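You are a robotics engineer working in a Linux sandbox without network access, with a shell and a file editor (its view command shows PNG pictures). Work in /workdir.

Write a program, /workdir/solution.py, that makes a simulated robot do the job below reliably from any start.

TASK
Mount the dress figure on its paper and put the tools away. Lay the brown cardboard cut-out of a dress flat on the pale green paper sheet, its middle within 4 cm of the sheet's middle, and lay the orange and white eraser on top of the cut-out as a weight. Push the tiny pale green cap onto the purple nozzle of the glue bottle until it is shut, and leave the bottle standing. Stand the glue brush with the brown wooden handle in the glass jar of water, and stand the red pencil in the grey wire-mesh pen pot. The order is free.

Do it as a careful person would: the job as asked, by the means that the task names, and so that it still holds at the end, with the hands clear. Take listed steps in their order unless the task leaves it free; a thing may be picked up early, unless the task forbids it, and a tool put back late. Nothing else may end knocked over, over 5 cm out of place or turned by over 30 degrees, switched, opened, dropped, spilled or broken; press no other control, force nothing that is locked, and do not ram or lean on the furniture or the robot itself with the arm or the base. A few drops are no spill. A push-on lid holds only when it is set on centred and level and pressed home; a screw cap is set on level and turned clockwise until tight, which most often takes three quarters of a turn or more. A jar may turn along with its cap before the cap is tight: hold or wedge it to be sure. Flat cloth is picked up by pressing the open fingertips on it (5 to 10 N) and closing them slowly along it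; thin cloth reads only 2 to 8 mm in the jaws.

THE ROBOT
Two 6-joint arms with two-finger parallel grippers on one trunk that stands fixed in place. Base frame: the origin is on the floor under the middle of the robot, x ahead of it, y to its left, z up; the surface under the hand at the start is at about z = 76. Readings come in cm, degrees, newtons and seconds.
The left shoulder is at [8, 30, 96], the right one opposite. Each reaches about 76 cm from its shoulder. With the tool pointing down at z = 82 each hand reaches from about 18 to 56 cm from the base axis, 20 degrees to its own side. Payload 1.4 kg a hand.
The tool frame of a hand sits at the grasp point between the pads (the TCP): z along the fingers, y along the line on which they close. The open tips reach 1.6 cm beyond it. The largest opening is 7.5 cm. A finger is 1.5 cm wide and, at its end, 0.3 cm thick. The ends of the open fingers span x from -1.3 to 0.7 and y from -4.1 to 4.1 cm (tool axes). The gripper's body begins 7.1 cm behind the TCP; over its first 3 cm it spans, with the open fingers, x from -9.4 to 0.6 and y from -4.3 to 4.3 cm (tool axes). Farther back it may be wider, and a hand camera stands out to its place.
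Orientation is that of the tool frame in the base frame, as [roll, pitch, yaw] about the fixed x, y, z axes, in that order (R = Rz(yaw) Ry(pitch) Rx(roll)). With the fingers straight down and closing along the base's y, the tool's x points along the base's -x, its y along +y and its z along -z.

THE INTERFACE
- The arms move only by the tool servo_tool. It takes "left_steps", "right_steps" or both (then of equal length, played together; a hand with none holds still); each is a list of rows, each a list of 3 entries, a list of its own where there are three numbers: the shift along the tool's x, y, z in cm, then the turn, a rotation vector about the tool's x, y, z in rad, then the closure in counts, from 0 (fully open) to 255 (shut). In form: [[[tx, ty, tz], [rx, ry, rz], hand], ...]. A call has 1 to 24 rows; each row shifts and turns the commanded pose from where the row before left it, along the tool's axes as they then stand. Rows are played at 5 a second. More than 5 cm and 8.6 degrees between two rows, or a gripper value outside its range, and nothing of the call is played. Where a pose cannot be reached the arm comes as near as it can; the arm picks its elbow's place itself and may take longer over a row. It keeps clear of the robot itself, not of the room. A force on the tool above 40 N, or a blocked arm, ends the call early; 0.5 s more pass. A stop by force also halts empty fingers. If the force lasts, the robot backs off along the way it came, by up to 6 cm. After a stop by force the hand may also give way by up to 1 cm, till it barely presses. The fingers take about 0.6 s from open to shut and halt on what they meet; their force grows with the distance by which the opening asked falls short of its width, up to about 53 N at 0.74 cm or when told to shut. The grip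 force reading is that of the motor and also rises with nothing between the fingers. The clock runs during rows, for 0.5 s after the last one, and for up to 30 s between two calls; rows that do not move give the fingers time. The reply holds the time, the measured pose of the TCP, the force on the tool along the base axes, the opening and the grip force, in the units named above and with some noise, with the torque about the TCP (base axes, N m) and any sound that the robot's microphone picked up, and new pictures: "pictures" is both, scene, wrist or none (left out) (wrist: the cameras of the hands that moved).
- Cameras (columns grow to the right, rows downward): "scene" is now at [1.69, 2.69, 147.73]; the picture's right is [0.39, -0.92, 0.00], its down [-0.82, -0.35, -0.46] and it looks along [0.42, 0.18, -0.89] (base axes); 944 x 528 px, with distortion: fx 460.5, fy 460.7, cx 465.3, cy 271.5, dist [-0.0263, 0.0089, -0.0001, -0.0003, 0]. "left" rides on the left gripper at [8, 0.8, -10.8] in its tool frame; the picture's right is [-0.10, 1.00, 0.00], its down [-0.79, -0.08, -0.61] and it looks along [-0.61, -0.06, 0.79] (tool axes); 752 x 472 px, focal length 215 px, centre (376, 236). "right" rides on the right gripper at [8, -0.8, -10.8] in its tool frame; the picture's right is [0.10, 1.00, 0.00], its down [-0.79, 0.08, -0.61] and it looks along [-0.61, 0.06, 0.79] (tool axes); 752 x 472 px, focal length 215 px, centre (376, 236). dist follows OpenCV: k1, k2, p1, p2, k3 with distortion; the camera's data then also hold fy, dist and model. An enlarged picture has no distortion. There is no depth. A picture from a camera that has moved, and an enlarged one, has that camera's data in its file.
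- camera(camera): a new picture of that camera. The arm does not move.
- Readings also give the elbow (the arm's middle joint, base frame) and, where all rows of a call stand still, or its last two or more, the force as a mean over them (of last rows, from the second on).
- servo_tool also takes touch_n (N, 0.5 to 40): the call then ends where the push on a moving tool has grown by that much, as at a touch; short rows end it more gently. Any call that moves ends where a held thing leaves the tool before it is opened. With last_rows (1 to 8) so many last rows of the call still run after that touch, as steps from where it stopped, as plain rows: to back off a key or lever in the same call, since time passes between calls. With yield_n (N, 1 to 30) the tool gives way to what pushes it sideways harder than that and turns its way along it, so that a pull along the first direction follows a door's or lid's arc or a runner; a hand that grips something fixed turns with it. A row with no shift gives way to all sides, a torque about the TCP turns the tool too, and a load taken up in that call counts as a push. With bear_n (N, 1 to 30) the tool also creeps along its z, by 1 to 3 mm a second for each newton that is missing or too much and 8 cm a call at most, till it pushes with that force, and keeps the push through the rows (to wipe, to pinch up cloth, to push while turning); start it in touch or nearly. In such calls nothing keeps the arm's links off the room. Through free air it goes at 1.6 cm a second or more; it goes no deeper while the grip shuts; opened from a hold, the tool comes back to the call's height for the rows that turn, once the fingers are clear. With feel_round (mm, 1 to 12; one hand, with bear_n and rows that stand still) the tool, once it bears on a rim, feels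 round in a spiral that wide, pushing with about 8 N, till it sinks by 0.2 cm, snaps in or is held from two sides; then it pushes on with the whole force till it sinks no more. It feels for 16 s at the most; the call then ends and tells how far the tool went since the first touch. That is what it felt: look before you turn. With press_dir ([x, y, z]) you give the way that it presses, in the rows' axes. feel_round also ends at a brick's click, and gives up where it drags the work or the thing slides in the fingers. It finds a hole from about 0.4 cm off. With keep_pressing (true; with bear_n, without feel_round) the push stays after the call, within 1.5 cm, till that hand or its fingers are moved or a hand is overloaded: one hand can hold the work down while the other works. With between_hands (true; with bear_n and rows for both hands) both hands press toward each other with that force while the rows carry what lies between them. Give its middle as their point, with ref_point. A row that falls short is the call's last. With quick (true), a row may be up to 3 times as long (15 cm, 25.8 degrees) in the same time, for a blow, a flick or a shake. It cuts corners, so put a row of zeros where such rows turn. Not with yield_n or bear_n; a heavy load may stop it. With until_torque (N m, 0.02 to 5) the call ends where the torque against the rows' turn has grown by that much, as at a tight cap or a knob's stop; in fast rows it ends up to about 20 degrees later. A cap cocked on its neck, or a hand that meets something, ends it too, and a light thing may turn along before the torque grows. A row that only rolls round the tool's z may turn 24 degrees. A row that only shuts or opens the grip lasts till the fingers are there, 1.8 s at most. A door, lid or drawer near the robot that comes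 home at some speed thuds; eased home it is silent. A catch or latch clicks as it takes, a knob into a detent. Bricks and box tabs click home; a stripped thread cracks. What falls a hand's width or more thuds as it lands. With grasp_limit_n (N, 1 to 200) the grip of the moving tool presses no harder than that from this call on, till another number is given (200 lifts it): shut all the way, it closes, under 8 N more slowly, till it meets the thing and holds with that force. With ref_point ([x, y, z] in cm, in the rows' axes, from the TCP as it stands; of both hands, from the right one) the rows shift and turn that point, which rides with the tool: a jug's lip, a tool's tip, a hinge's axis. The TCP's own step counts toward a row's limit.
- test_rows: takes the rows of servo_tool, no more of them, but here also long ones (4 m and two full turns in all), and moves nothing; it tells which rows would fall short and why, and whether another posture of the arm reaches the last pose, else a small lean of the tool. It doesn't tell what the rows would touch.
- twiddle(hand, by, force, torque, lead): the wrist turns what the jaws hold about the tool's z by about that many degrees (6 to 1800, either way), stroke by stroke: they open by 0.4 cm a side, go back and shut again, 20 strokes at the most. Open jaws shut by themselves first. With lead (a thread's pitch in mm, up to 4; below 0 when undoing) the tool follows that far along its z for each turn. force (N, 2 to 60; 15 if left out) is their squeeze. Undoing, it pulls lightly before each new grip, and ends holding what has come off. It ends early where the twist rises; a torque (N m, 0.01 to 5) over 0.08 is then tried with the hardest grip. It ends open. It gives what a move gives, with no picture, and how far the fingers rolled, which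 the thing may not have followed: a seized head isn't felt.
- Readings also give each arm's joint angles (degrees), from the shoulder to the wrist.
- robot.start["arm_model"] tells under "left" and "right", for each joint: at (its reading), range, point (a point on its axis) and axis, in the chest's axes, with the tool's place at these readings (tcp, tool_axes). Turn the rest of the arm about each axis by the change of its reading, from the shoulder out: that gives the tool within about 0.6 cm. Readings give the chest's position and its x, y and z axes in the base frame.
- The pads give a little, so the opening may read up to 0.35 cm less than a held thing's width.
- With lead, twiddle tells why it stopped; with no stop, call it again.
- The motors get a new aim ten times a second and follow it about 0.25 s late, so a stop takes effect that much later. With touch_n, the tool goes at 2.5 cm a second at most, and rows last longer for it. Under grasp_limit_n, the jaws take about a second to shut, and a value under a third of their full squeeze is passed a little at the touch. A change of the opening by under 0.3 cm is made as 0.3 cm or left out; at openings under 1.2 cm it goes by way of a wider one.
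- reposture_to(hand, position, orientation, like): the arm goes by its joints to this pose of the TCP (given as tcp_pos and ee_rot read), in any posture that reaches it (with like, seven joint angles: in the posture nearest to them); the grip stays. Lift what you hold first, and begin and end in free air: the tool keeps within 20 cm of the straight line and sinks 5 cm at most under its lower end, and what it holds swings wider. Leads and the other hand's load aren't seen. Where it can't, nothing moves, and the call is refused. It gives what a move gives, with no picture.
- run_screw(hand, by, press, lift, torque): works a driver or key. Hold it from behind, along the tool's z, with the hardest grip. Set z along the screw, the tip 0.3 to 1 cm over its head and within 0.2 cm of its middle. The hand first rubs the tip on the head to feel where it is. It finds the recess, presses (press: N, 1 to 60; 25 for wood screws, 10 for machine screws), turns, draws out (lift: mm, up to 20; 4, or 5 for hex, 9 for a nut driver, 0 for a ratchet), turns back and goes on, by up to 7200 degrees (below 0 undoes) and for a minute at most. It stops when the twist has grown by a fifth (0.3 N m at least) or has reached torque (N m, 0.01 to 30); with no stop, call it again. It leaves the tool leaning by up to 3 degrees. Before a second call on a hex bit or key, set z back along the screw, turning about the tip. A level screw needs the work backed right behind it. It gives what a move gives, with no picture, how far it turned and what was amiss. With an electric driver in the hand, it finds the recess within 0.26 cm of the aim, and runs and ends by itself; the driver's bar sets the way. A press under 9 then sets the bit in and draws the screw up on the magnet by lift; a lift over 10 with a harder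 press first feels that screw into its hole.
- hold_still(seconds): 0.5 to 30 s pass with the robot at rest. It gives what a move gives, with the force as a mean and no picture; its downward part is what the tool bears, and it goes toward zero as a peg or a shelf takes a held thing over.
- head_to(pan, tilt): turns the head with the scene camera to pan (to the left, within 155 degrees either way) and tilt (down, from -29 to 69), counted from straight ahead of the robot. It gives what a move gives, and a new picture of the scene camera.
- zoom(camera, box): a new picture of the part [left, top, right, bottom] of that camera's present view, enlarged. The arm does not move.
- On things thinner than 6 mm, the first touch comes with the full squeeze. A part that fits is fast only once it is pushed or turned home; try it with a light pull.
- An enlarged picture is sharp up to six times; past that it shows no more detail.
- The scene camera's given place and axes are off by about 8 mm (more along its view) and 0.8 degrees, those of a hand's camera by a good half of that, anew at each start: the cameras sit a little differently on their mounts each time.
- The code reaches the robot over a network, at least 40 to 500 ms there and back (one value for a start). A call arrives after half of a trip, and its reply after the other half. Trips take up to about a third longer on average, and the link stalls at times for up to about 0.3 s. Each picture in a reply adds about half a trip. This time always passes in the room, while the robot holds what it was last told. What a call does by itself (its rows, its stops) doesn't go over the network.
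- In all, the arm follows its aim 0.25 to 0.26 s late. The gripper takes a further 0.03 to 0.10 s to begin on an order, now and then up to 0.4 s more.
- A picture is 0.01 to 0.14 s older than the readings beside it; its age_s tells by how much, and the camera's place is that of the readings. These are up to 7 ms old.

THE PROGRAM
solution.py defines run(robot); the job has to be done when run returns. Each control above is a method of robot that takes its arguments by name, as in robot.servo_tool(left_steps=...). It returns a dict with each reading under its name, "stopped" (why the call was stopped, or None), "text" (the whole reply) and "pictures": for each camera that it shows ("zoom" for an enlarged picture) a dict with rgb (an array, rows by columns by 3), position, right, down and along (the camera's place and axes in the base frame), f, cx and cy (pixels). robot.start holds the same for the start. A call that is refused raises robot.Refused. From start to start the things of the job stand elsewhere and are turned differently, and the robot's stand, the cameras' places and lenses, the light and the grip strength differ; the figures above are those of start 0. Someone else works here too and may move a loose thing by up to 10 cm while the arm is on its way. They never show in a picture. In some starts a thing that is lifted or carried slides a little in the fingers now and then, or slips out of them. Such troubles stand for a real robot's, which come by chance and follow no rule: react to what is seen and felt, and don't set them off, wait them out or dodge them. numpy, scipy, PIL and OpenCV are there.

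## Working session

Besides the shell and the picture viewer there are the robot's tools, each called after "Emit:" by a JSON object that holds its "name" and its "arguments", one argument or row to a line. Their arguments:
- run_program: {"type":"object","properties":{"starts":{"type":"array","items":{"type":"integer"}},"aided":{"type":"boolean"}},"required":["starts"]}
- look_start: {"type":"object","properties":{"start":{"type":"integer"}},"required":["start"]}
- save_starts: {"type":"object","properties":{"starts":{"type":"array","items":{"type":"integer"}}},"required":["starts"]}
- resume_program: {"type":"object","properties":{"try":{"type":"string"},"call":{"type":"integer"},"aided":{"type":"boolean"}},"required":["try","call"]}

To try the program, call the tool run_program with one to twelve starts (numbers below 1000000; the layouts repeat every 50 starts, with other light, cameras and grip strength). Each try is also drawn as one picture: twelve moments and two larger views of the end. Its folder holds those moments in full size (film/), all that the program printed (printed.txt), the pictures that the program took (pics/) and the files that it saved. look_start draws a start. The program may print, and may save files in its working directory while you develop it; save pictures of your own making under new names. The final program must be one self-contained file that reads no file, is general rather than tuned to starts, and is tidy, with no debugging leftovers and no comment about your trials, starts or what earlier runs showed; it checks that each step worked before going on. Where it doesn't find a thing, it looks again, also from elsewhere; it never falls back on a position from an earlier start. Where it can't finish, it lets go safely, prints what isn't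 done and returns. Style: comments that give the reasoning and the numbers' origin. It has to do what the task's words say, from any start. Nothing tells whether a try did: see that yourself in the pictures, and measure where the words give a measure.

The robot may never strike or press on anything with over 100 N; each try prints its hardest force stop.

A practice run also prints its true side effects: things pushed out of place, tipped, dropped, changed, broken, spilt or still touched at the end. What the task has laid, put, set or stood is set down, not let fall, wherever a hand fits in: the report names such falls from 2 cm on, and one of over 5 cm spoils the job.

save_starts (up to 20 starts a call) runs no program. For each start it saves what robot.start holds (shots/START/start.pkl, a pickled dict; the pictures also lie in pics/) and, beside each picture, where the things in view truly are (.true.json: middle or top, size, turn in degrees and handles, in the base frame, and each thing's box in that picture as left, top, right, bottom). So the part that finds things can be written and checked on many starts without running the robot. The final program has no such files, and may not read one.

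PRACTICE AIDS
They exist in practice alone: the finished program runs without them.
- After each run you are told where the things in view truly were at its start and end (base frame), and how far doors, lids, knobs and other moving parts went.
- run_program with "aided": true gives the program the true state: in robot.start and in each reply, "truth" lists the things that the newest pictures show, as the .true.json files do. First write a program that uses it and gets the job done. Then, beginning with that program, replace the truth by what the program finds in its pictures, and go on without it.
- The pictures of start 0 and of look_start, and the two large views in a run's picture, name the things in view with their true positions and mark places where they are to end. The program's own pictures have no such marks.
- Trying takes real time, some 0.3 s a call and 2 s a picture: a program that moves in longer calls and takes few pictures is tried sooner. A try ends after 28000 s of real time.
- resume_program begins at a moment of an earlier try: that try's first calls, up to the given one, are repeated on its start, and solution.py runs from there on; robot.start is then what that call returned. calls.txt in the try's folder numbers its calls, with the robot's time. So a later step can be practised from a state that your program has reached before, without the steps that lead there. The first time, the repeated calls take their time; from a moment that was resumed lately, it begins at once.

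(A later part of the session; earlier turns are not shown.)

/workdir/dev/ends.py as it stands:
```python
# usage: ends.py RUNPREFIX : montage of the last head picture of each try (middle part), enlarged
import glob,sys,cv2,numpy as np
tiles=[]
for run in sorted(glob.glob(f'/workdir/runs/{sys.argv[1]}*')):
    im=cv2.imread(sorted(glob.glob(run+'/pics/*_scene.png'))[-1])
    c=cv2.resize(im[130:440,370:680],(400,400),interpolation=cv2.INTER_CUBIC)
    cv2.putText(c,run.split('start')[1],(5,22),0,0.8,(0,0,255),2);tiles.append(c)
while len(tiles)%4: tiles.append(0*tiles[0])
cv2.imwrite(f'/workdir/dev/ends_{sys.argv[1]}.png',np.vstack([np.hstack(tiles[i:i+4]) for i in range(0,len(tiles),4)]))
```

View /workdir/dev/ends_051.png

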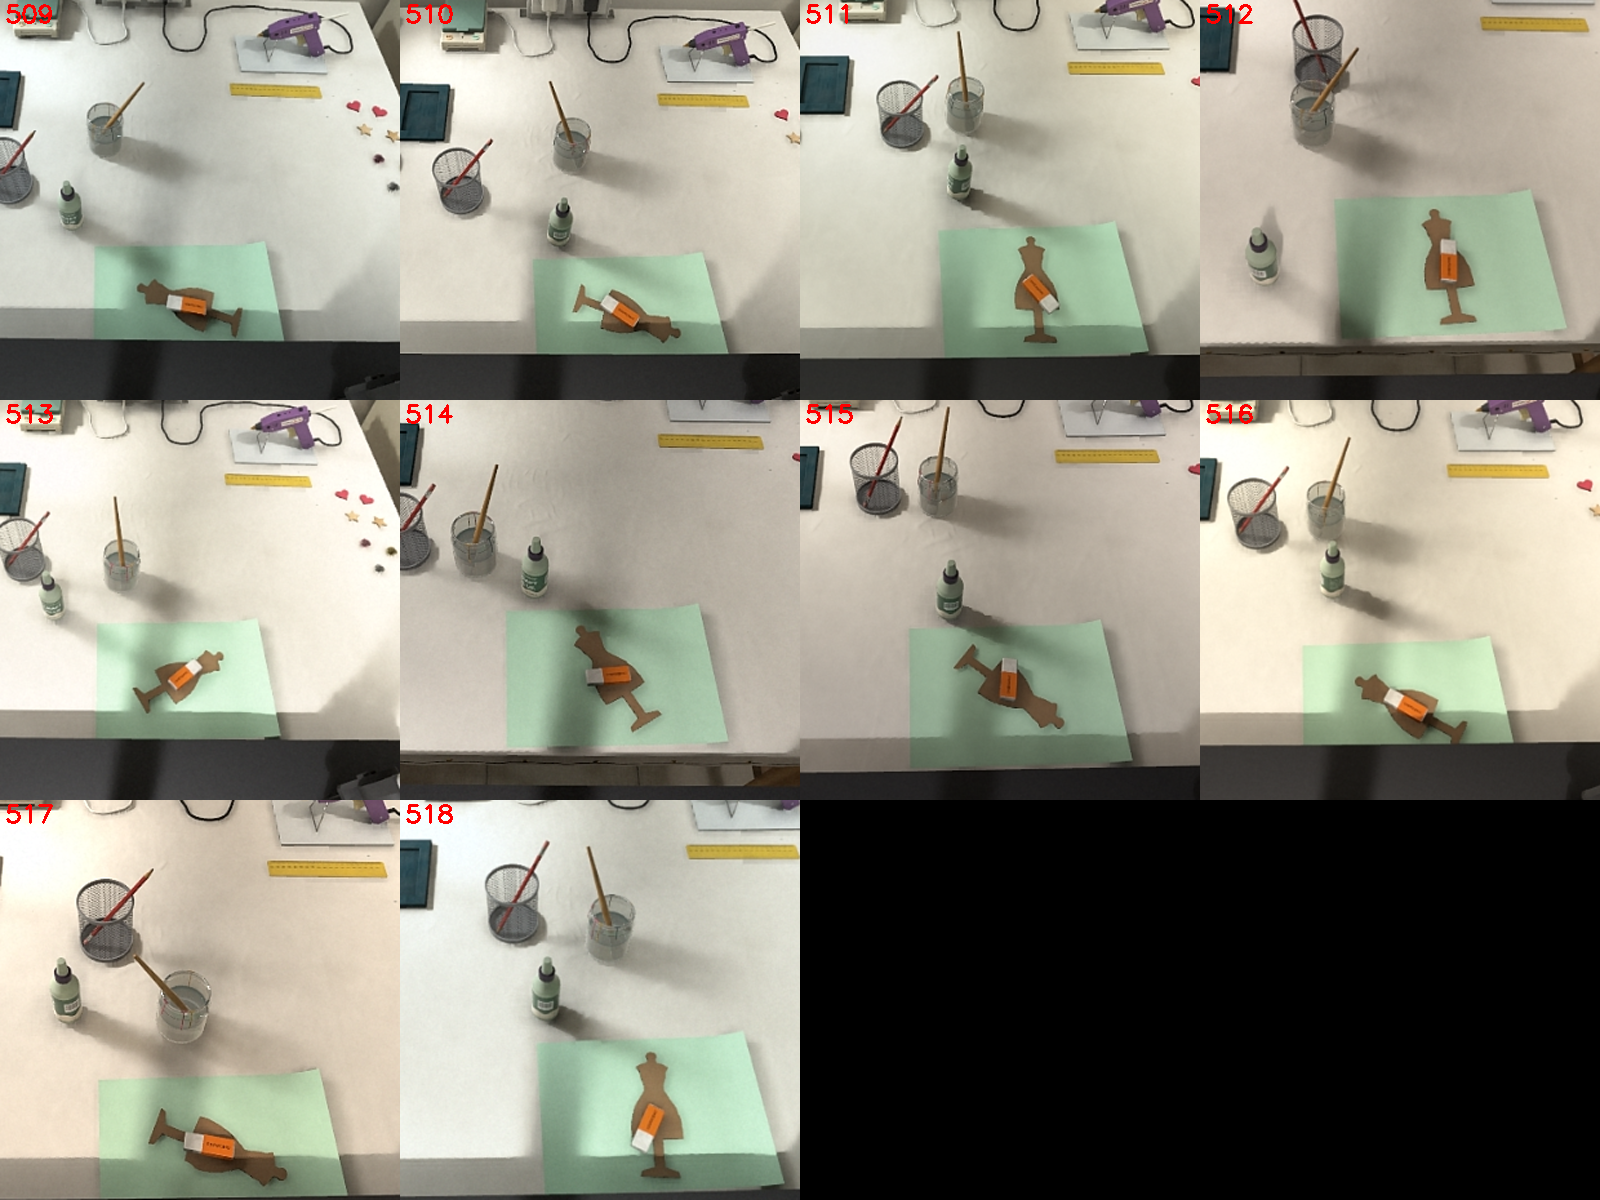

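Emit:
{"name": "run_program", "arguments": {
  "starts": [519,520,521,522,523,524,525,526,527,528]
}}

```text
start 519: the program ran to its end; ended at 328 s after 169 calls; force stops 0; side effects: none; picture: runs/052_start519/film.png
truly, at the start (base frame, cm): cardboard dress cut-out middle [55.7, -18.2, 76.2], turned 175.0 degrees; green paper sheet middle [39.0, -12.0, 76.2], its own corners [[28.1, 2.6, 76.1], [28.9, -27.0, 77.0], [49.9, -26.3, 77.4], [49.1, 3.1, 76.1]], 100% lying open; eraser middle [75.9, -17.8, 76.6], turned 111.0 degrees; glue bottle middle [36.1, 9.0, 82.4], turned -140.0 degrees; glue brush middle [41.8, 36.4, 76.6], turned 117.0 degrees; brush water jar middle [59.7, 3.2, 80.4], turned -74.0 degrees; pencil middle [45.2, 19.5, 76.4], turned -179.0 degrees; pen pot middle [70.9, 10.5, 80.9], turned -146.0 degrees; glue bottle cap middle [43.0, 10.0, 77.1], turned -90.0 degrees; cardboard base middle [39.9, 59.8, 76.5], turned 0.0 degrees; masking tape roll middle [70.0, 35.0, 76.9], turned -90.0 degrees; rolled paper rose middle [62.0, -53.5, 76.6], turned -90.0 degrees; rolled paper rose middle [66.5, -57.5, 76.6], turned -90.0 degrees; lake photo middle [61.5, 61.5, 76.1], its own corners [[56.3, 64.1, 76.0], [57.1, 57.7, 76.0], [66.7, 58.9, 76.0], [65.9, 65.3, 76.0]], 100% lying open; wooden star middle [76.0, -52.2, 76.2], turned -80.0 degrees; photo frame middle [82.6, 26.6, 76.5], turned -90.0 degrees
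truly, at the end (base frame, cm): cardboard dress cut-out middle [38.7, -12.0, 76.2], turned -90.0 degrees; green paper sheet middle [39.0, -12.0, 76.2], its own corners [[28.1, 2.5, 76.1], [28.9, -27.0, 77.0], [49.9, -26.4, 77.4], [49.1, 3.1, 76.1]], 100% lying open; eraser middle [35.9, -14.4, 76.9], turned -139.0 degrees; glue bottle middle [36.1, 9.0, 82.4], turned -141.0 degrees; glue brush middle [60.8, 1.5, 84.3], turned 121.0 degrees; brush water jar middle [59.7, 3.2, 80.4], turned -74.0 degrees; pencil middle [72.4, 10.9, 83.5], turned -159.0 degrees; pen pot middle [70.9, 10.5, 80.9], turned -146.0 degrees; cardboard base middle [39.9, 59.8, 76.5], turned 0.0 degrees
truly, parts that move: glue gun stand turns from 0 (shut) to 95 (open) degrees: 0.2 at the start, 0.2 to 0.2 on the way, 0.2 at the end; glue gun trigger slides from 0 (shut) to 11 (open) mm: -0 at the start, -0 to -0 on the way, -0 at the end; printer lid turns from 0 (shut) to 105 (open) degrees: -0 at the start, -0 to -0 on the way, -0 at the end; printer print key slides from 0 (shut) to 2 (open) mm: -0 at the start, -0 to -0 on the way, -0 at the end; printer power key slides from 0 (shut) to 2 (open) mm: -0 at the start, -0 to -0 on the way, -0 at the end
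Looking again: the cut-out is not to be seen from above
Done: all five steps are checked.

start 520: the program ran to its end; ended at 263 s after 150 calls; force stops 0; side effects: none; picture: runs/052_start520/film.png
truly, at the start (base frame, cm): cardboard dress cut-out middle [45.1, -13.2, 76.2], turned -11.0 degrees; green paper sheet middle [29.0, -7.0, 76.2], its own corners [[18.1, 7.6, 76.1], [18.9, -22.0, 77.0], [39.9, -21.3, 77.4], [39.1, 8.1, 76.1]], 100% lying open; eraser middle [54.5, -12.4, 76.6], turned -109.0 degrees; glue bottle middle [45.6, 15.4, 82.4], turned -31.0 degrees; glue brush middle [52.8, 37.5, 76.6], turned 89.0 degrees; brush water jar middle [59.2, 0.0, 80.4], turned 146.0 degrees; pencil middle [33.0, 28.3, 76.4], turned -161.0 degrees; pen pot middle [55.8, 12.5, 80.9], turned 56.0 degrees; glue bottle cap middle [33.0, 15.0, 77.1], turned -90.0 degrees; rolled paper rose middle [52.0, -48.5, 76.6], turned -90.0 degrees; masking tape roll middle [60.0, 40.0, 76.9], turned -90.0 degrees; rolled paper rose middle [56.5, -52.5, 76.6], turned -90.0 degrees; wooden star middle [66.0, -47.2, 76.2], turned -80.0 degrees; photo frame middle [72.6, 31.6, 76.5], turned -90.0 degrees; wooden star middle [64.6, -52.6, 76.2], turned -50.0 degrees; cardboard base middle [29.9, 64.8, 76.5], turned 0.0 degrees
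truly, at the end (base frame, cm): cardboard dress cut-out middle [28.4, -7.2, 76.2], turned -90.0 degrees; green paper sheet middle [28.9, -6.9, 76.1], its own corners [[18.0, 7.6, 76.1], [18.8, -21.9, 77.0], [39.8, -21.3, 77.4], [39.0, 8.1, 76.1]], 100% lying open; eraser middle [28.4, -6.6, 76.9], turned 17.0 degrees; glue bottle middle [45.6, 15.4, 82.4], turned -31.0 degrees; glue brush middle [60.9, -1.1, 84.3], turned 147.0 degrees; brush water jar middle [59.2, 0.0, 80.4], turned 146.0 degrees; pencil middle [56.1, 11.0, 83.5], turned 103.0 degrees; pen pot middle [55.8, 12.5, 80.9], turned 56.0 degrees; cardboard base middle [29.9, 64.8, 76.5], turned 0.0 degrees; lake photo middle [51.5, 66.5, 76.1], its own corners [[46.3, 69.1, 76.0], [47.1, 62.7, 76.0], [56.7, 63.9, 76.0], [55.9, 70.3, 76.0]], 100% lying open; rolled paper rose middle [52.0, -48.5, 76.6], turned -90.0 degrees
truly, parts that move: glue gun switch slides from 0 (shut) to 7 (open) mm: 0 at the start, 0 to 0 on the way, 0 at the end; glue gun stand turns from 0 (shut) to 95 (open) degrees: 0.2 at the start, 0.2 to 0.2 on the way, 0.2 at the end; glue gun trigger slides from 0 (shut) to 11 (open) mm: -0 at the start, -0 to -0 on the way, -0 at the end; glue stick in the gun slides from 0 (shut) to 52 (open) mm: 0 at the start, 0 to 0 on the way, 0 at the end; printer print key slides from 0 (shut) to 2 (open) mm: -0 at the start, -0 to -0 on the way, -0 at the end; printer power key slides from 0 (shut) to 2 (open) mm: -0 at the start, -0 to -0 on the way, -0 at the end
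Done: all five steps are checked.

start 521: the program ran to its end; ended at 297 s after 163 calls; force stops 0; side effects: none; picture: runs/052_start521/film.png
truly, at the start (base frame, cm): cardboard dress cut-out middle [45.0, -15.0, 76.2], turned 0.0 degrees; green paper sheet middle [29.0, -12.0, 76.2], its own corners [[18.1, 2.6, 76.1], [18.9, -27.0, 77.0], [39.9, -26.3, 77.4], [39.1, 3.1, 76.1]], 100% lying open; eraser middle [56.2, -16.9, 76.6], turned -148.0 degrees; glue bottle middle [42.4, 15.5, 82.4], turned -140.0 degrees; glue brush middle [34.6, 36.5, 76.6], turned 179.0 degrees; brush water jar middle [63.6, 3.0, 80.4], turned 7.0 degrees; pencil middle [36.7, 25.6, 76.4], turned 178.0 degrees; pen pot middle [49.9, -0.5, 80.9], turned 74.0 degrees; masking tape roll middle [60.0, 35.0, 76.9], turned -90.0 degrees; glue bottle cap middle [33.0, 10.0, 77.1], turned -90.0 degrees; rolled paper rose middle [52.0, -53.5, 76.6], turned -90.0 degrees; rolled paper rose middle [58.5, -52.5, 76.6], turned -90.0 degrees; cardboard base middle [29.9, 59.8, 76.5], turned 0.0 degrees; rolled paper rose middle [56.5, -57.5, 76.6], turned -90.0 degrees; photo frame middle [72.6, 26.6, 76.5], turned -90.0 degrees; lake photo middle [51.5, 61.5, 76.1], its own corners [[46.3, 64.1, 76.0], [47.1, 57.7, 76.0], [56.7, 58.9, 76.0], [55.9, 65.3, 76.0]], 100% lying open
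truly, at the end (base frame, cm): cardboard dress cut-out middle [28.9, -12.3, 76.2], turned 51.0 degrees; green paper sheet middle [29.0, -11.9, 76.3], its own corners [[18.1, 2.6, 76.1], [19.0, -27.0, 76.8], [39.7, -25.9, 79.5], [39.1, 3.2, 76.1]], 100% lying open; eraser middle [29.8, -13.9, 76.9], turned -50.0 degrees; glue bottle middle [42.4, 15.5, 82.4], turned -140.0 degrees; glue brush middle [65.1, 1.6, 84.3], turned 138.0 degrees; brush water jar middle [63.6, 3.0, 80.4], turned 7.0 degrees; pencil middle [49.7, -2.0, 83.5], turned 95.0 degrees; pen pot middle [49.9, -0.5, 80.9], turned 74.0 degrees; cardboard base middle [29.9, 59.8, 76.5], turned 0.0 degrees; lake photo middle [51.5, 61.5, 76.1], its own corners [[46.3, 64.1, 76.0], [47.1, 57.7, 76.0], [56.7, 58.9, 76.0], [55.9, 65.3, 76.0]], 100% lying open; rolled paper rose middle [52.0, -53.5, 76.6], turned -90.0 degrees
truly, parts that move: glue gun stand turns from 0 (shut) to 95 (open) degrees: 0.2 at the start, 0.2 to 0.2 on the way, 0.2 at the end; printer print key slides from 0 (shut) to 2 (open) mm: -0 at the start, -0 to -0 on the way, -0 at the end; printer power key slides from 0 (shut) to 2 (open) mm: -0 at the start, -0 to -0 on the way, -0 at the end; printer lid turns from 0 (shut) to 105 (open) degrees: -0 at the start, -0 to -0 on the way, -0 at the end
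Looking again: the cut-out is not to be seen from above
Done: all five steps are checked.

start 522: the program ran to its end; ended at 343 s after 176 calls; force stops 0; side effects: none; picture: runs/052_start522/film.png
truly, at the start (base frame, cm): cardboard dress cut-out middle [46.1, -26.8, 76.2], turned 5.0 degrees; green paper sheet middle [29.0, -12.0, 76.2], its own corners [[18.1, 2.6, 76.1], [18.9, -27.0, 77.0], [39.9, -26.3, 77.4], [39.1, 3.1, 76.1]], 100% lying open; eraser middle [64.8, -11.7, 76.6], turned 101.0 degrees; glue bottle middle [49.6, 7.3, 82.4], turned -175.0 degrees; glue brush middle [31.1, 37.3, 76.6], turned -97.0 degrees; brush water jar middle [50.4, -6.6, 80.4], turned -170.0 degrees; pencil middle [34.9, 31.0, 76.4], turned -91.0 degrees; pen pot middle [46.4, 17.8, 80.9], turned 179.0 degrees; glue bottle cap middle [33.0, 10.0, 77.1], turned -90.0 degrees; masking tape roll middle [60.0, 35.0, 76.9], turned -90.0 degrees; rolled paper rose middle [52.0, -53.5, 76.6], turned -90.0 degrees; rolled paper rose middle [58.5, -52.5, 76.6], turned -90.0 degrees; cardboard base middle [29.9, 59.8, 76.5], turned 0.0 degrees; rolled paper rose middle [56.5, -57.5, 76.6], turned -90.0 degrees; photo frame middle [72.6, 26.6, 76.5], turned -90.0 degrees; lake photo middle [51.5, 61.5, 76.1], its own corners [[46.3, 64.1, 76.0], [47.1, 57.7, 76.0], [56.7, 58.9, 76.0], [55.9, 65.3, 76.0]], 100% lying open
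truly, at the end (base frame, cm): cardboard dress cut-out middle [28.9, -12.0, 76.2], turned -91.0 degrees; green paper sheet middle [29.2, -11.9, 76.1], its own corners [[18.4, 2.8, 76.1], [18.9, -26.8, 77.0], [39.9, -26.3, 77.4], [39.4, 3.1, 76.1]], 100% lying open; eraser middle [27.3, -11.3, 76.9], turned 120.0 degrees; glue bottle middle [49.6, 7.3, 82.4], turned -174.0 degrees; glue brush middle [51.1, -8.5, 84.3], turned 121.0 degrees; brush water jar middle [50.4, -6.6, 80.4], turned -170.0 degrees; pencil middle [46.7, 16.3, 83.6], turned -75.0 degrees; pen pot middle [46.4, 17.8, 80.9], turned 179.0 degrees; cardboard base middle [29.9, 59.8, 76.5], turned 0.0 degrees; rolled paper rose middle [52.0, -53.5, 76.6], turned -90.0 degrees; lake photo middle [51.5, 61.5, 76.1], its own corners [[46.3, 64.1, 76.0], [47.1, 57.7, 76.0], [56.7, 58.9, 76.0], [55.9, 65.3, 76.0]], 100% lying open
truly, parts that move: glue gun stand turns from 0 (shut) to 95 (open) degrees: 0.2 at the start, 0.2 to 0.2 on the way, 0.2 at the end; glue gun trigger slides from 0 (shut) to 11 (open) mm: -0 at the start, -0 to -0 on the way, -0 at the end
Looking again: the jaws did not close on the eraser
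Done: all five steps are checked.

start 523: the program ran to its end; ended at 388 s after 182 calls; force stops 0; side effects: none; picture: runs/052_start523/film.png
truly, at the start (base frame, cm): cardboard dress cut-out middle [49.0, -17.0, 76.2], turned -23.0 degrees; green paper sheet middle [29.0, -12.0, 76.2], its own corners [[18.1, 2.6, 76.1], [18.9, -27.0, 77.0], [39.9, -26.3, 77.4], [39.1, 3.1, 76.1]], 100% lying open; eraser middle [61.9, -3.9, 76.6], turned 37.0 degrees; glue bottle middle [44.0, 15.7, 82.4], turned -17.0 degrees; glue brush middle [38.6, 37.4, 76.6], turned 42.0 degrees; brush water jar middle [45.7, 1.1, 80.4], turned -27.0 degrees; pencil middle [30.3, 15.3, 76.4], turned -172.0 degrees; pen pot middle [64.9, 6.3, 80.9], turned 50.0 degrees; masking tape roll middle [60.0, 35.0, 76.9], turned -90.0 degrees; glue bottle cap middle [33.0, 10.0, 77.1], turned -90.0 degrees; rolled paper rose middle [52.0, -53.5, 76.6], turned -90.0 degrees; rolled paper rose middle [58.5, -52.5, 76.6], turned -90.0 degrees; cardboard base middle [29.9, 59.8, 76.5], turned 0.0 degrees; rolled paper rose middle [56.5, -57.5, 76.6], turned -90.0 degrees; photo frame middle [72.6, 26.6, 76.5], turned -90.0 degrees; lake photo middle [51.5, 61.5, 76.1], its own corners [[46.3, 64.1, 76.0], [47.1, 57.7, 76.0], [56.7, 58.9, 76.0], [55.9, 65.3, 76.0]], 100% lying open
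truly, at the end (base frame, cm): cardboard dress cut-out middle [28.8, -12.5, 76.2], turned -91.0 degrees; green paper sheet middle [29.0, -12.0, 76.1], its own corners [[18.1, 2.6, 76.1], [18.8, -27.0, 77.0], [39.8, -26.4, 77.4], [39.1, 3.1, 76.1]], 100% lying open; eraser middle [27.1, -11.5, 76.9], turned 133.0 degrees; glue bottle middle [44.0, 15.7, 82.4], turned -17.0 degrees; glue brush middle [45.2, -0.9, 84.3], turned 69.0 degrees; brush water jar middle [45.7, 1.1, 80.4], turned -27.0 degrees; pencil middle [66.0, 5.2, 83.4], turned 140.0 degrees; pen pot middle [64.9, 6.3, 80.9], turned 50.0 degrees; cardboard base middle [29.9, 59.8, 76.5], turned 0.0 degrees; lake photo middle [51.5, 61.5, 76.1], its own corners [[46.3, 64.1, 76.0], [47.1, 57.7, 76.0], [56.7, 58.9, 76.0], [55.9, 65.3, 76.0]], 100% lying open; rolled paper rose middle [52.0, -53.5, 76.6], turned -90.0 degrees
truly, parts that move: glue gun switch slides from 0 (shut) to 7 (open) mm: 0 at the start, 0 to 0 on the way, 0 at the end; glue gun stand turns from 0 (shut) to 95 (open) degrees: 0.2 at the start, 0.2 to 0.2 on the way, 0.2 at the end; printer print key slides from 0 (shut) to 2 (open) mm: -0 at the start, -0 to -0 on the way, -0 at the end; printer power key slides from 0 (shut) to 2 (open) mm: -0 at the start, -0 to -0 on the way, -0 at the end; printer lid turns from 0 (shut) to 105 (open) degrees: -0 at the start, -0 to -0 on the way, -0 at the end
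Looking again: the pencil lies otherwise than planned for
Done: all five steps are checked.

start 524: the program ran to its end; ended at 284 s after 157 calls; force stops 0; side effects: none; picture: runs/052_start524/film.png
truly, at the start (base frame, cm): cardboard dress cut-out middle [49.7, -16.5, 76.2], turned 175.0 degrees; green paper sheet middle [29.0, -12.0, 76.2], its own corners [[18.1, 2.6, 76.1], [18.9, -27.0, 77.0], [39.9, -26.3, 77.4], [39.1, 3.1, 76.1]], 100% lying open; eraser middle [61.4, -14.9, 76.6], turned -159.0 degrees; glue bottle middle [42.8, -1.8, 82.4], turned 61.0 degrees; glue brush middle [43.5, 44.3, 76.6], turned -90.0 degrees; brush water jar middle [63.1, -0.3, 80.4], turned 85.0 degrees; pencil middle [33.2, 29.1, 76.4], turned -116.0 degrees; pen pot middle [52.3, 2.7, 80.9], turned 164.0 degrees; masking tape roll middle [60.0, 35.0, 76.9], turned -90.0 degrees; glue bottle cap middle [33.0, 10.0, 77.1], turned -90.0 degrees; rolled paper rose middle [52.0, -53.5, 76.6], turned -90.0 degrees; rolled paper rose middle [58.5, -52.5, 76.6], turned -90.0 degrees; cardboard base middle [29.9, 59.8, 76.5], turned 0.0 degrees; rolled paper rose middle [56.5, -57.5, 76.6], turned -90.0 degrees; photo frame middle [72.6, 26.6, 76.5], turned -90.0 degrees; lake photo middle [51.5, 61.5, 76.1], its own corners [[46.3, 64.1, 76.0], [47.1, 57.7, 76.0], [56.7, 58.9, 76.0], [55.9, 65.3, 76.0]], 100% lying open
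truly, at the end (base frame, cm): cardboard dress cut-out middle [28.9, -11.8, 76.2], turned -91.0 degrees; green paper sheet middle [29.0, -11.7, 76.1], its own corners [[18.0, 2.8, 76.1], [18.9, -26.7, 77.0], [39.9, -26.0, 77.4], [39.0, 3.5, 76.1]], 100% lying open; eraser middle [28.8, -12.9, 76.9], turned -58.0 degrees; glue bottle middle [42.6, -2.0, 82.4], turned 61.0 degrees; glue brush middle [63.8, -2.2, 84.3], turned 108.0 degrees; brush water jar middle [63.1, -0.3, 80.4], turned 85.0 degrees; pencil middle [52.7, 1.3, 83.4], turned 105.0 degrees; pen pot middle [52.3, 2.7, 80.9], turned 164.0 degrees; cardboard base middle [29.9, 59.8, 76.5], turned 0.0 degrees; lake photo middle [51.5, 61.5, 76.1], its own corners [[46.3, 64.1, 76.0], [47.1, 57.7, 76.0], [56.7, 58.9, 76.0], [55.9, 65.3, 76.0]], 100% lying open
truly, parts that move: glue gun switch slides from 0 (shut) to 7 (open) mm: 0 at the start, 0 to 0 on the way, 0 at the end; glue gun stand turns from 0 (shut) to 95 (open) degrees: 0.2 at the start, 0.2 to 0.2 on the way, 0.2 at the end; glue gun trigger slides from 0 (shut) to 11 (open) mm: -0 at the start, -0 to -0 on the way, -0 at the end; printer power key slides from 0 (shut) to 2 (open) mm: -0 at the start, -0 to -0 on the way, -0 at the end; printer print key slides from 0 (shut) to 2 (open) mm: -0 at the start, -0 to -0 on the way, -0 at the end
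Done: all five steps are checked.

start 525: the program ran to its end; ended at 314 s after 151 calls; force stops 0; side effects: none; picture: runs/052_start525/film.png
truly, at the start (base frame, cm): cardboard dress cut-out middle [50.0, -20.0, 76.2], turned 0.0 degrees; green paper sheet middle [34.0, -17.0, 76.2], its own corners [[23.1, -2.4, 76.1], [23.9, -32.0, 77.0], [44.9, -31.3, 77.4], [44.1, -1.9, 76.1]], 100% lying open; eraser middle [56.7, -21.5, 76.6], turned -161.0 degrees; glue bottle middle [48.6, 3.7, 82.4], turned 159.0 degrees; glue brush middle [36.6, 20.3, 76.6], turned 113.0 degrees; brush water jar middle [57.2, -3.7, 80.4], turned 93.0 degrees; pencil middle [54.1, 16.3, 76.4], turned 105.0 degrees; pen pot middle [62.3, 13.7, 80.9], turned -1.0 degrees; glue bottle cap middle [38.0, 5.0, 77.1], turned -90.0 degrees; masking tape roll middle [65.0, 30.0, 76.9], turned -90.0 degrees; cardboard base middle [34.9, 54.8, 76.5], turned 0.0 degrees; lake photo middle [56.5, 56.5, 76.1], its own corners [[51.3, 59.1, 76.0], [52.1, 52.7, 76.0], [61.7, 53.9, 76.0], [60.9, 60.3, 76.0]], 100% lying open; rolled paper rose middle [57.0, -58.5, 76.6], turned -90.0 degrees; cardboard strut middle [70.0, 51.0, 76.2], turned -102.0 degrees; rolled paper rose middle [63.5, -57.5, 76.6], turned -90.0 degrees; photo frame middle [77.6, 21.6, 76.5], turned -90.0 degrees
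truly, at the end (base frame, cm): cardboard dress cut-out middle [33.9, -16.9, 76.2], turned 18.0 degrees; green paper sheet middle [34.0, -16.8, 76.1], its own corners [[23.2, -2.3, 76.2], [23.8, -31.8, 77.0], [44.8, -31.2, 77.4], [44.2, -1.8, 76.1]], 100% lying open; eraser middle [34.4, -18.9, 76.9], turned -70.0 degrees; glue bottle middle [48.6, 3.7, 82.4], turned 159.0 degrees; glue brush middle [56.8, -1.4, 84.3], turned -74.0 degrees; brush water jar middle [57.5, -3.3, 80.4], turned 104.0 degrees; pencil middle [63.2, 12.4, 83.5], turned -60.0 degrees; pen pot middle [62.3, 13.7, 80.9], turned -1.0 degrees; cardboard base middle [34.9, 54.8, 76.5], turned 0.0 degrees
truly, parts that move: glue gun stand turns from 0 (shut) to 95 (open) degrees: 0.2 at the start, 0.2 to 0.2 on the way, 0.2 at the end; printer power key slides from 0 (shut) to 2 (open) mm: -0 at the start, -0 to -0 on the way, -0 at the end; printer print key slides from 0 (shut) to 2 (open) mm: -0 at the start, -0 to -0 on the way, -0 at the end
Done: all five steps are checked.

start 526: the program ran to its end; ended at 282 s after 150 calls; force stops 0; side effects: none; picture: runs/052_start526/film.png
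truly, at the start (base frame, cm): cardboard dress cut-out middle [48.7, -17.8, 76.2], turned 25.0 degrees; green paper sheet middle [29.0, -12.0, 76.2], its own corners [[18.1, 2.6, 76.1], [18.9, -27.0, 77.0], [39.9, -26.3, 77.4], [39.1, 3.1, 76.1]], 100% lying open; eraser middle [58.8, -14.1, 76.6], turned -68.0 degrees; glue bottle middle [43.7, 11.8, 82.4], turned 110.0 degrees; glue brush middle [28.8, 29.6, 76.6], turned -117.0 degrees; brush water jar middle [49.0, -1.1, 80.4], turned -84.0 degrees; pencil middle [43.9, 28.8, 76.4], turned 56.0 degrees; pen pot middle [53.8, 12.1, 80.9], turned 159.0 degrees; glue bottle cap middle [33.0, 10.0, 77.1], turned -90.0 degrees; masking tape roll middle [60.0, 35.0, 76.9], turned -90.0 degrees; rolled paper rose middle [52.0, -53.5, 76.6], turned -90.0 degrees; rolled paper rose middle [58.5, -52.5, 76.6], turned -90.0 degrees; cardboard base middle [29.9, 59.8, 76.5], turned 0.0 degrees; rolled paper rose middle [56.5, -57.5, 76.6], turned -90.0 degrees; photo frame middle [72.6, 26.6, 76.5], turned -90.0 degrees; lake photo middle [51.5, 61.5, 76.1], its own corners [[46.3, 64.1, 76.0], [47.1, 57.7, 76.0], [56.7, 58.9, 76.0], [55.9, 65.3, 76.0]], 100% lying open
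truly, at the end (base frame, cm): cardboard dress cut-out middle [29.7, -11.9, 76.2], turned 130.0 degrees; green paper sheet middle [29.1, -11.9, 76.1], its own corners [[18.2, 2.6, 76.1], [18.9, -26.9, 77.0], [39.9, -26.3, 77.4], [39.2, 3.2, 76.2]], 100% lying open; eraser middle [31.0, -10.5, 76.9], turned 40.0 degrees; glue bottle middle [43.6, 12.0, 82.4], turned 110.0 degrees; glue brush middle [51.0, -0.6, 84.3], turned -169.0 degrees; brush water jar middle [49.0, -1.1, 80.4], turned -84.0 degrees; pencil middle [54.0, 10.5, 83.6], turned -82.0 degrees; pen pot middle [53.8, 12.1, 80.9], turned 159.0 degrees; cardboard base middle [29.9, 59.8, 76.5], turned 0.0 degrees; lake photo middle [51.5, 61.5, 76.1], its own corners [[46.3, 64.1, 76.0], [47.1, 57.7, 76.0], [56.7, 58.9, 76.0], [55.9, 65.3, 76.0]], 100% lying open; rolled paper rose middle [52.0, -53.5, 76.6], turned -90.0 degrees
truly, parts that move: glue gun stand turns from 0 (shut) to 95 (open) degrees: 0.2 at the start, 0.2 to 0.2 on the way, 0.2 at the end; printer print key slides from 0 (shut) to 2 (open) mm: -0 at the start, -0 to -0 on the way, -0 at the end; printer power key slides from 0 (shut) to 2 (open) mm: -0 at the start, -0 to -0 on the way, -0 at the end
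Looking again: the pencil is not to be seen from above
Done: all five steps are checked.

start 527: the program ran to its end; ended at 481 s after 238 calls; force stops 0; side effects: none; picture: runs/052_start527/film.png
truly, at the start (base frame, cm): cardboard dress cut-out middle [30.3, -36.3, 76.2], turned 142.0 degrees; green paper sheet middle [15.6, -25.4, 76.2], its own corners [[18.2, -7.5, 76.1], [-2.2, -28.9, 77.0], [13.1, -43.3, 77.4], [33.4, -21.9, 76.1]], 100% lying open; eraser middle [37.0, -49.0, 76.6], turned -32.0 degrees; glue bottle middle [30.9, -7.3, 82.4], turned 80.0 degrees; glue brush middle [45.4, 6.5, 76.6], turned -63.0 degrees; brush water jar middle [46.5, -38.7, 80.4], turned -38.0 degrees; pencil middle [53.1, -14.5, 76.4], turned -27.0 degrees; pen pot middle [46.1, -22.9, 80.9], turned -128.0 degrees; glue bottle cap middle [33.9, -12.7, 77.1], turned -135.0 degrees; cardboard base middle [67.0, 24.7, 76.5], turned -45.0 degrees; photo frame middle [73.6, -29.0, 76.5], turned -135.0 degrees; masking tape roll middle [70.7, -14.1, 76.9], turned -135.0 degrees
truly, at the end (base frame, cm): cardboard dress cut-out middle [15.8, -23.2, 76.2], turned 109.0 degrees; green paper sheet middle [12.6, -23.5, 76.1], its own corners [[19.8, -6.8, 76.1], [-5.4, -22.3, 77.0], [5.7, -40.1, 77.4], [30.8, -24.7, 76.2]], 100% lying open; eraser middle [18.5, -23.4, 76.9], turned 8.0 degrees; glue bottle middle [30.9, -7.3, 82.4], turned 81.0 degrees; glue brush middle [48.1, -37.4, 84.3], turned -148.0 degrees; brush water jar middle [46.5, -38.8, 80.4], turned -38.0 degrees; pencil middle [46.6, -21.5, 83.5], turned -107.0 degrees; pen pot middle [46.1, -22.9, 80.9], turned -127.0 degrees; rolled paper rose middle [2.5, -71.1, 76.6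], turned -135.0 degrees; rolled paper rose middle [7.8, -75.0, 76.6], turned -135.0 degrees; rolled paper rose middle [2.8, -77.1, 76.6], turned -135.0 degrees; wooden star middle [8.5, -82.9, 76.2], turned -95.0 degrees; ruler middle [32.9, -75.3, 76.1], turned -136.0 degrees; wooden heart middle [18.2, -84.0, 76.2], turned -115.0 degrees; hot glue gun middle [37.8, -86.6, 82.0], turned 45.0 degrees; glue gun trigger middle [36.7, -87.7, 81.2], slid to -0.0 (shut 0.0, open 1.1)
truly, parts that move: printer lid turns from 0 (shut) to 105 (open) degrees: -0 at the start, -0 to -0 on the way, -0 at the end; printer print key slides from 0 (shut) to 2 (open) mm: -0 at the start, -0 to -0 on the way, -0 at the end; printer power key slides from 0 (shut) to 2 (open) mm: -0 at the start, -0 to -0 on the way, -0 at the end; glue gun trigger slides from 0 (shut) to 11 (open) mm: -0 at the start, -0 to -0 on the way, -0 at the end; glue gun stand turns from 0 (shut) to 95 (open) degrees: 0.2 at the start, 0.2 to 0.2 on the way, 0.2 at the end
Looking again: the cut-out is not to be seen from above
Done: all five steps are checked.

start 528: the program ran to its end; ended at 291 s after 163 calls; force stops 0; side effects: none; picture: runs/052_start528/film.png
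truly, at the start (base frame, cm): cardboard dress cut-out middle [51.8, -21.8, 76.2], turned -11.0 degrees; green paper sheet middle [34.0, -12.0, 76.2], its own corners [[23.1, 2.6, 76.1], [23.9, -27.0, 77.0], [44.9, -26.3, 77.4], [44.1, 3.1, 76.1]], 100% lying open; eraser middle [57.8, -7.2, 76.6], turned 178.0 degrees; glue bottle middle [44.4, 7.8, 82.4], turned 44.0 degrees; glue brush middle [49.4, 33.9, 76.6], turned -147.0 degrees; brush water jar middle [56.8, 1.0, 80.4], turned -16.0 degrees; pencil middle [52.3, 21.1, 76.4], turned 162.0 degrees; pen pot middle [57.0, 11.0, 80.9], turned -90.0 degrees; glue bottle cap middle [38.0, 10.0, 77.1], turned -90.0 degrees; masking tape roll middle [65.0, 35.0, 76.9], turned -90.0 degrees; rolled paper rose middle [57.0, -53.5, 76.6], turned -90.0 degrees; cardboard base middle [34.9, 59.8, 76.5], turned 0.0 degrees; rolled paper rose middle [63.5, -52.5, 76.6], turned -90.0 degrees; rolled paper rose middle [61.5, -57.5, 76.6], turned -90.0 degrees; lake photo middle [56.5, 61.5, 76.1], its own corners [[51.3, 64.1, 76.0], [52.1, 57.7, 76.0], [61.7, 58.9, 76.0], [60.9, 65.3, 76.0]], 100% lying open; photo frame middle [77.6, 26.6, 76.5], turned -90.0 degrees
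truly, at the end (base frame, cm): cardboard dress cut-out middle [33.9, -12.4, 76.2], turned -88.0 degrees; green paper sheet middle [34.0, -12.0, 76.2], its own corners [[23.1, 2.6, 76.1], [23.9, -27.0, 77.0], [44.9, -26.3, 77.4], [44.1, 3.2, 76.1]], 100% lying open; eraser middle [32.4, -13.9, 76.9], turned -109.0 degrees; glue bottle middle [44.4, 7.8, 82.4], turned 44.0 degrees; glue brush middle [58.9, 0.4, 84.6], turned 156.0 degrees; brush water jar middle [56.8, 1.0, 80.4], turned -16.0 degrees; pencil middle [55.1, 12.7, 84.4], turned 144.0 degrees; pen pot middle [57.0, 11.0, 80.9], turned -90.0 degrees; cardboard base middle [34.9, 59.8, 76.5], turned 0.0 degrees
truly, parts that move: glue gun stand turns from 0 (shut) to 95 (open) degrees: 0.2 at the start, 0.2 to 0.2 on the way, 0.2 at the end; printer power key slides from 0 (shut) to 2 (open) mm: -0 at the start, -0 to -0 on the way, -0 at the end; printer print key slides from 0 (shut) to 2 (open) mm: -0 at the start, -0 to -0 on the way, -0 at the end
Done: all five steps are checked.
```

```bash
cd /workdir
python3 dev/ends.py 052
```

```text
(no output)
```

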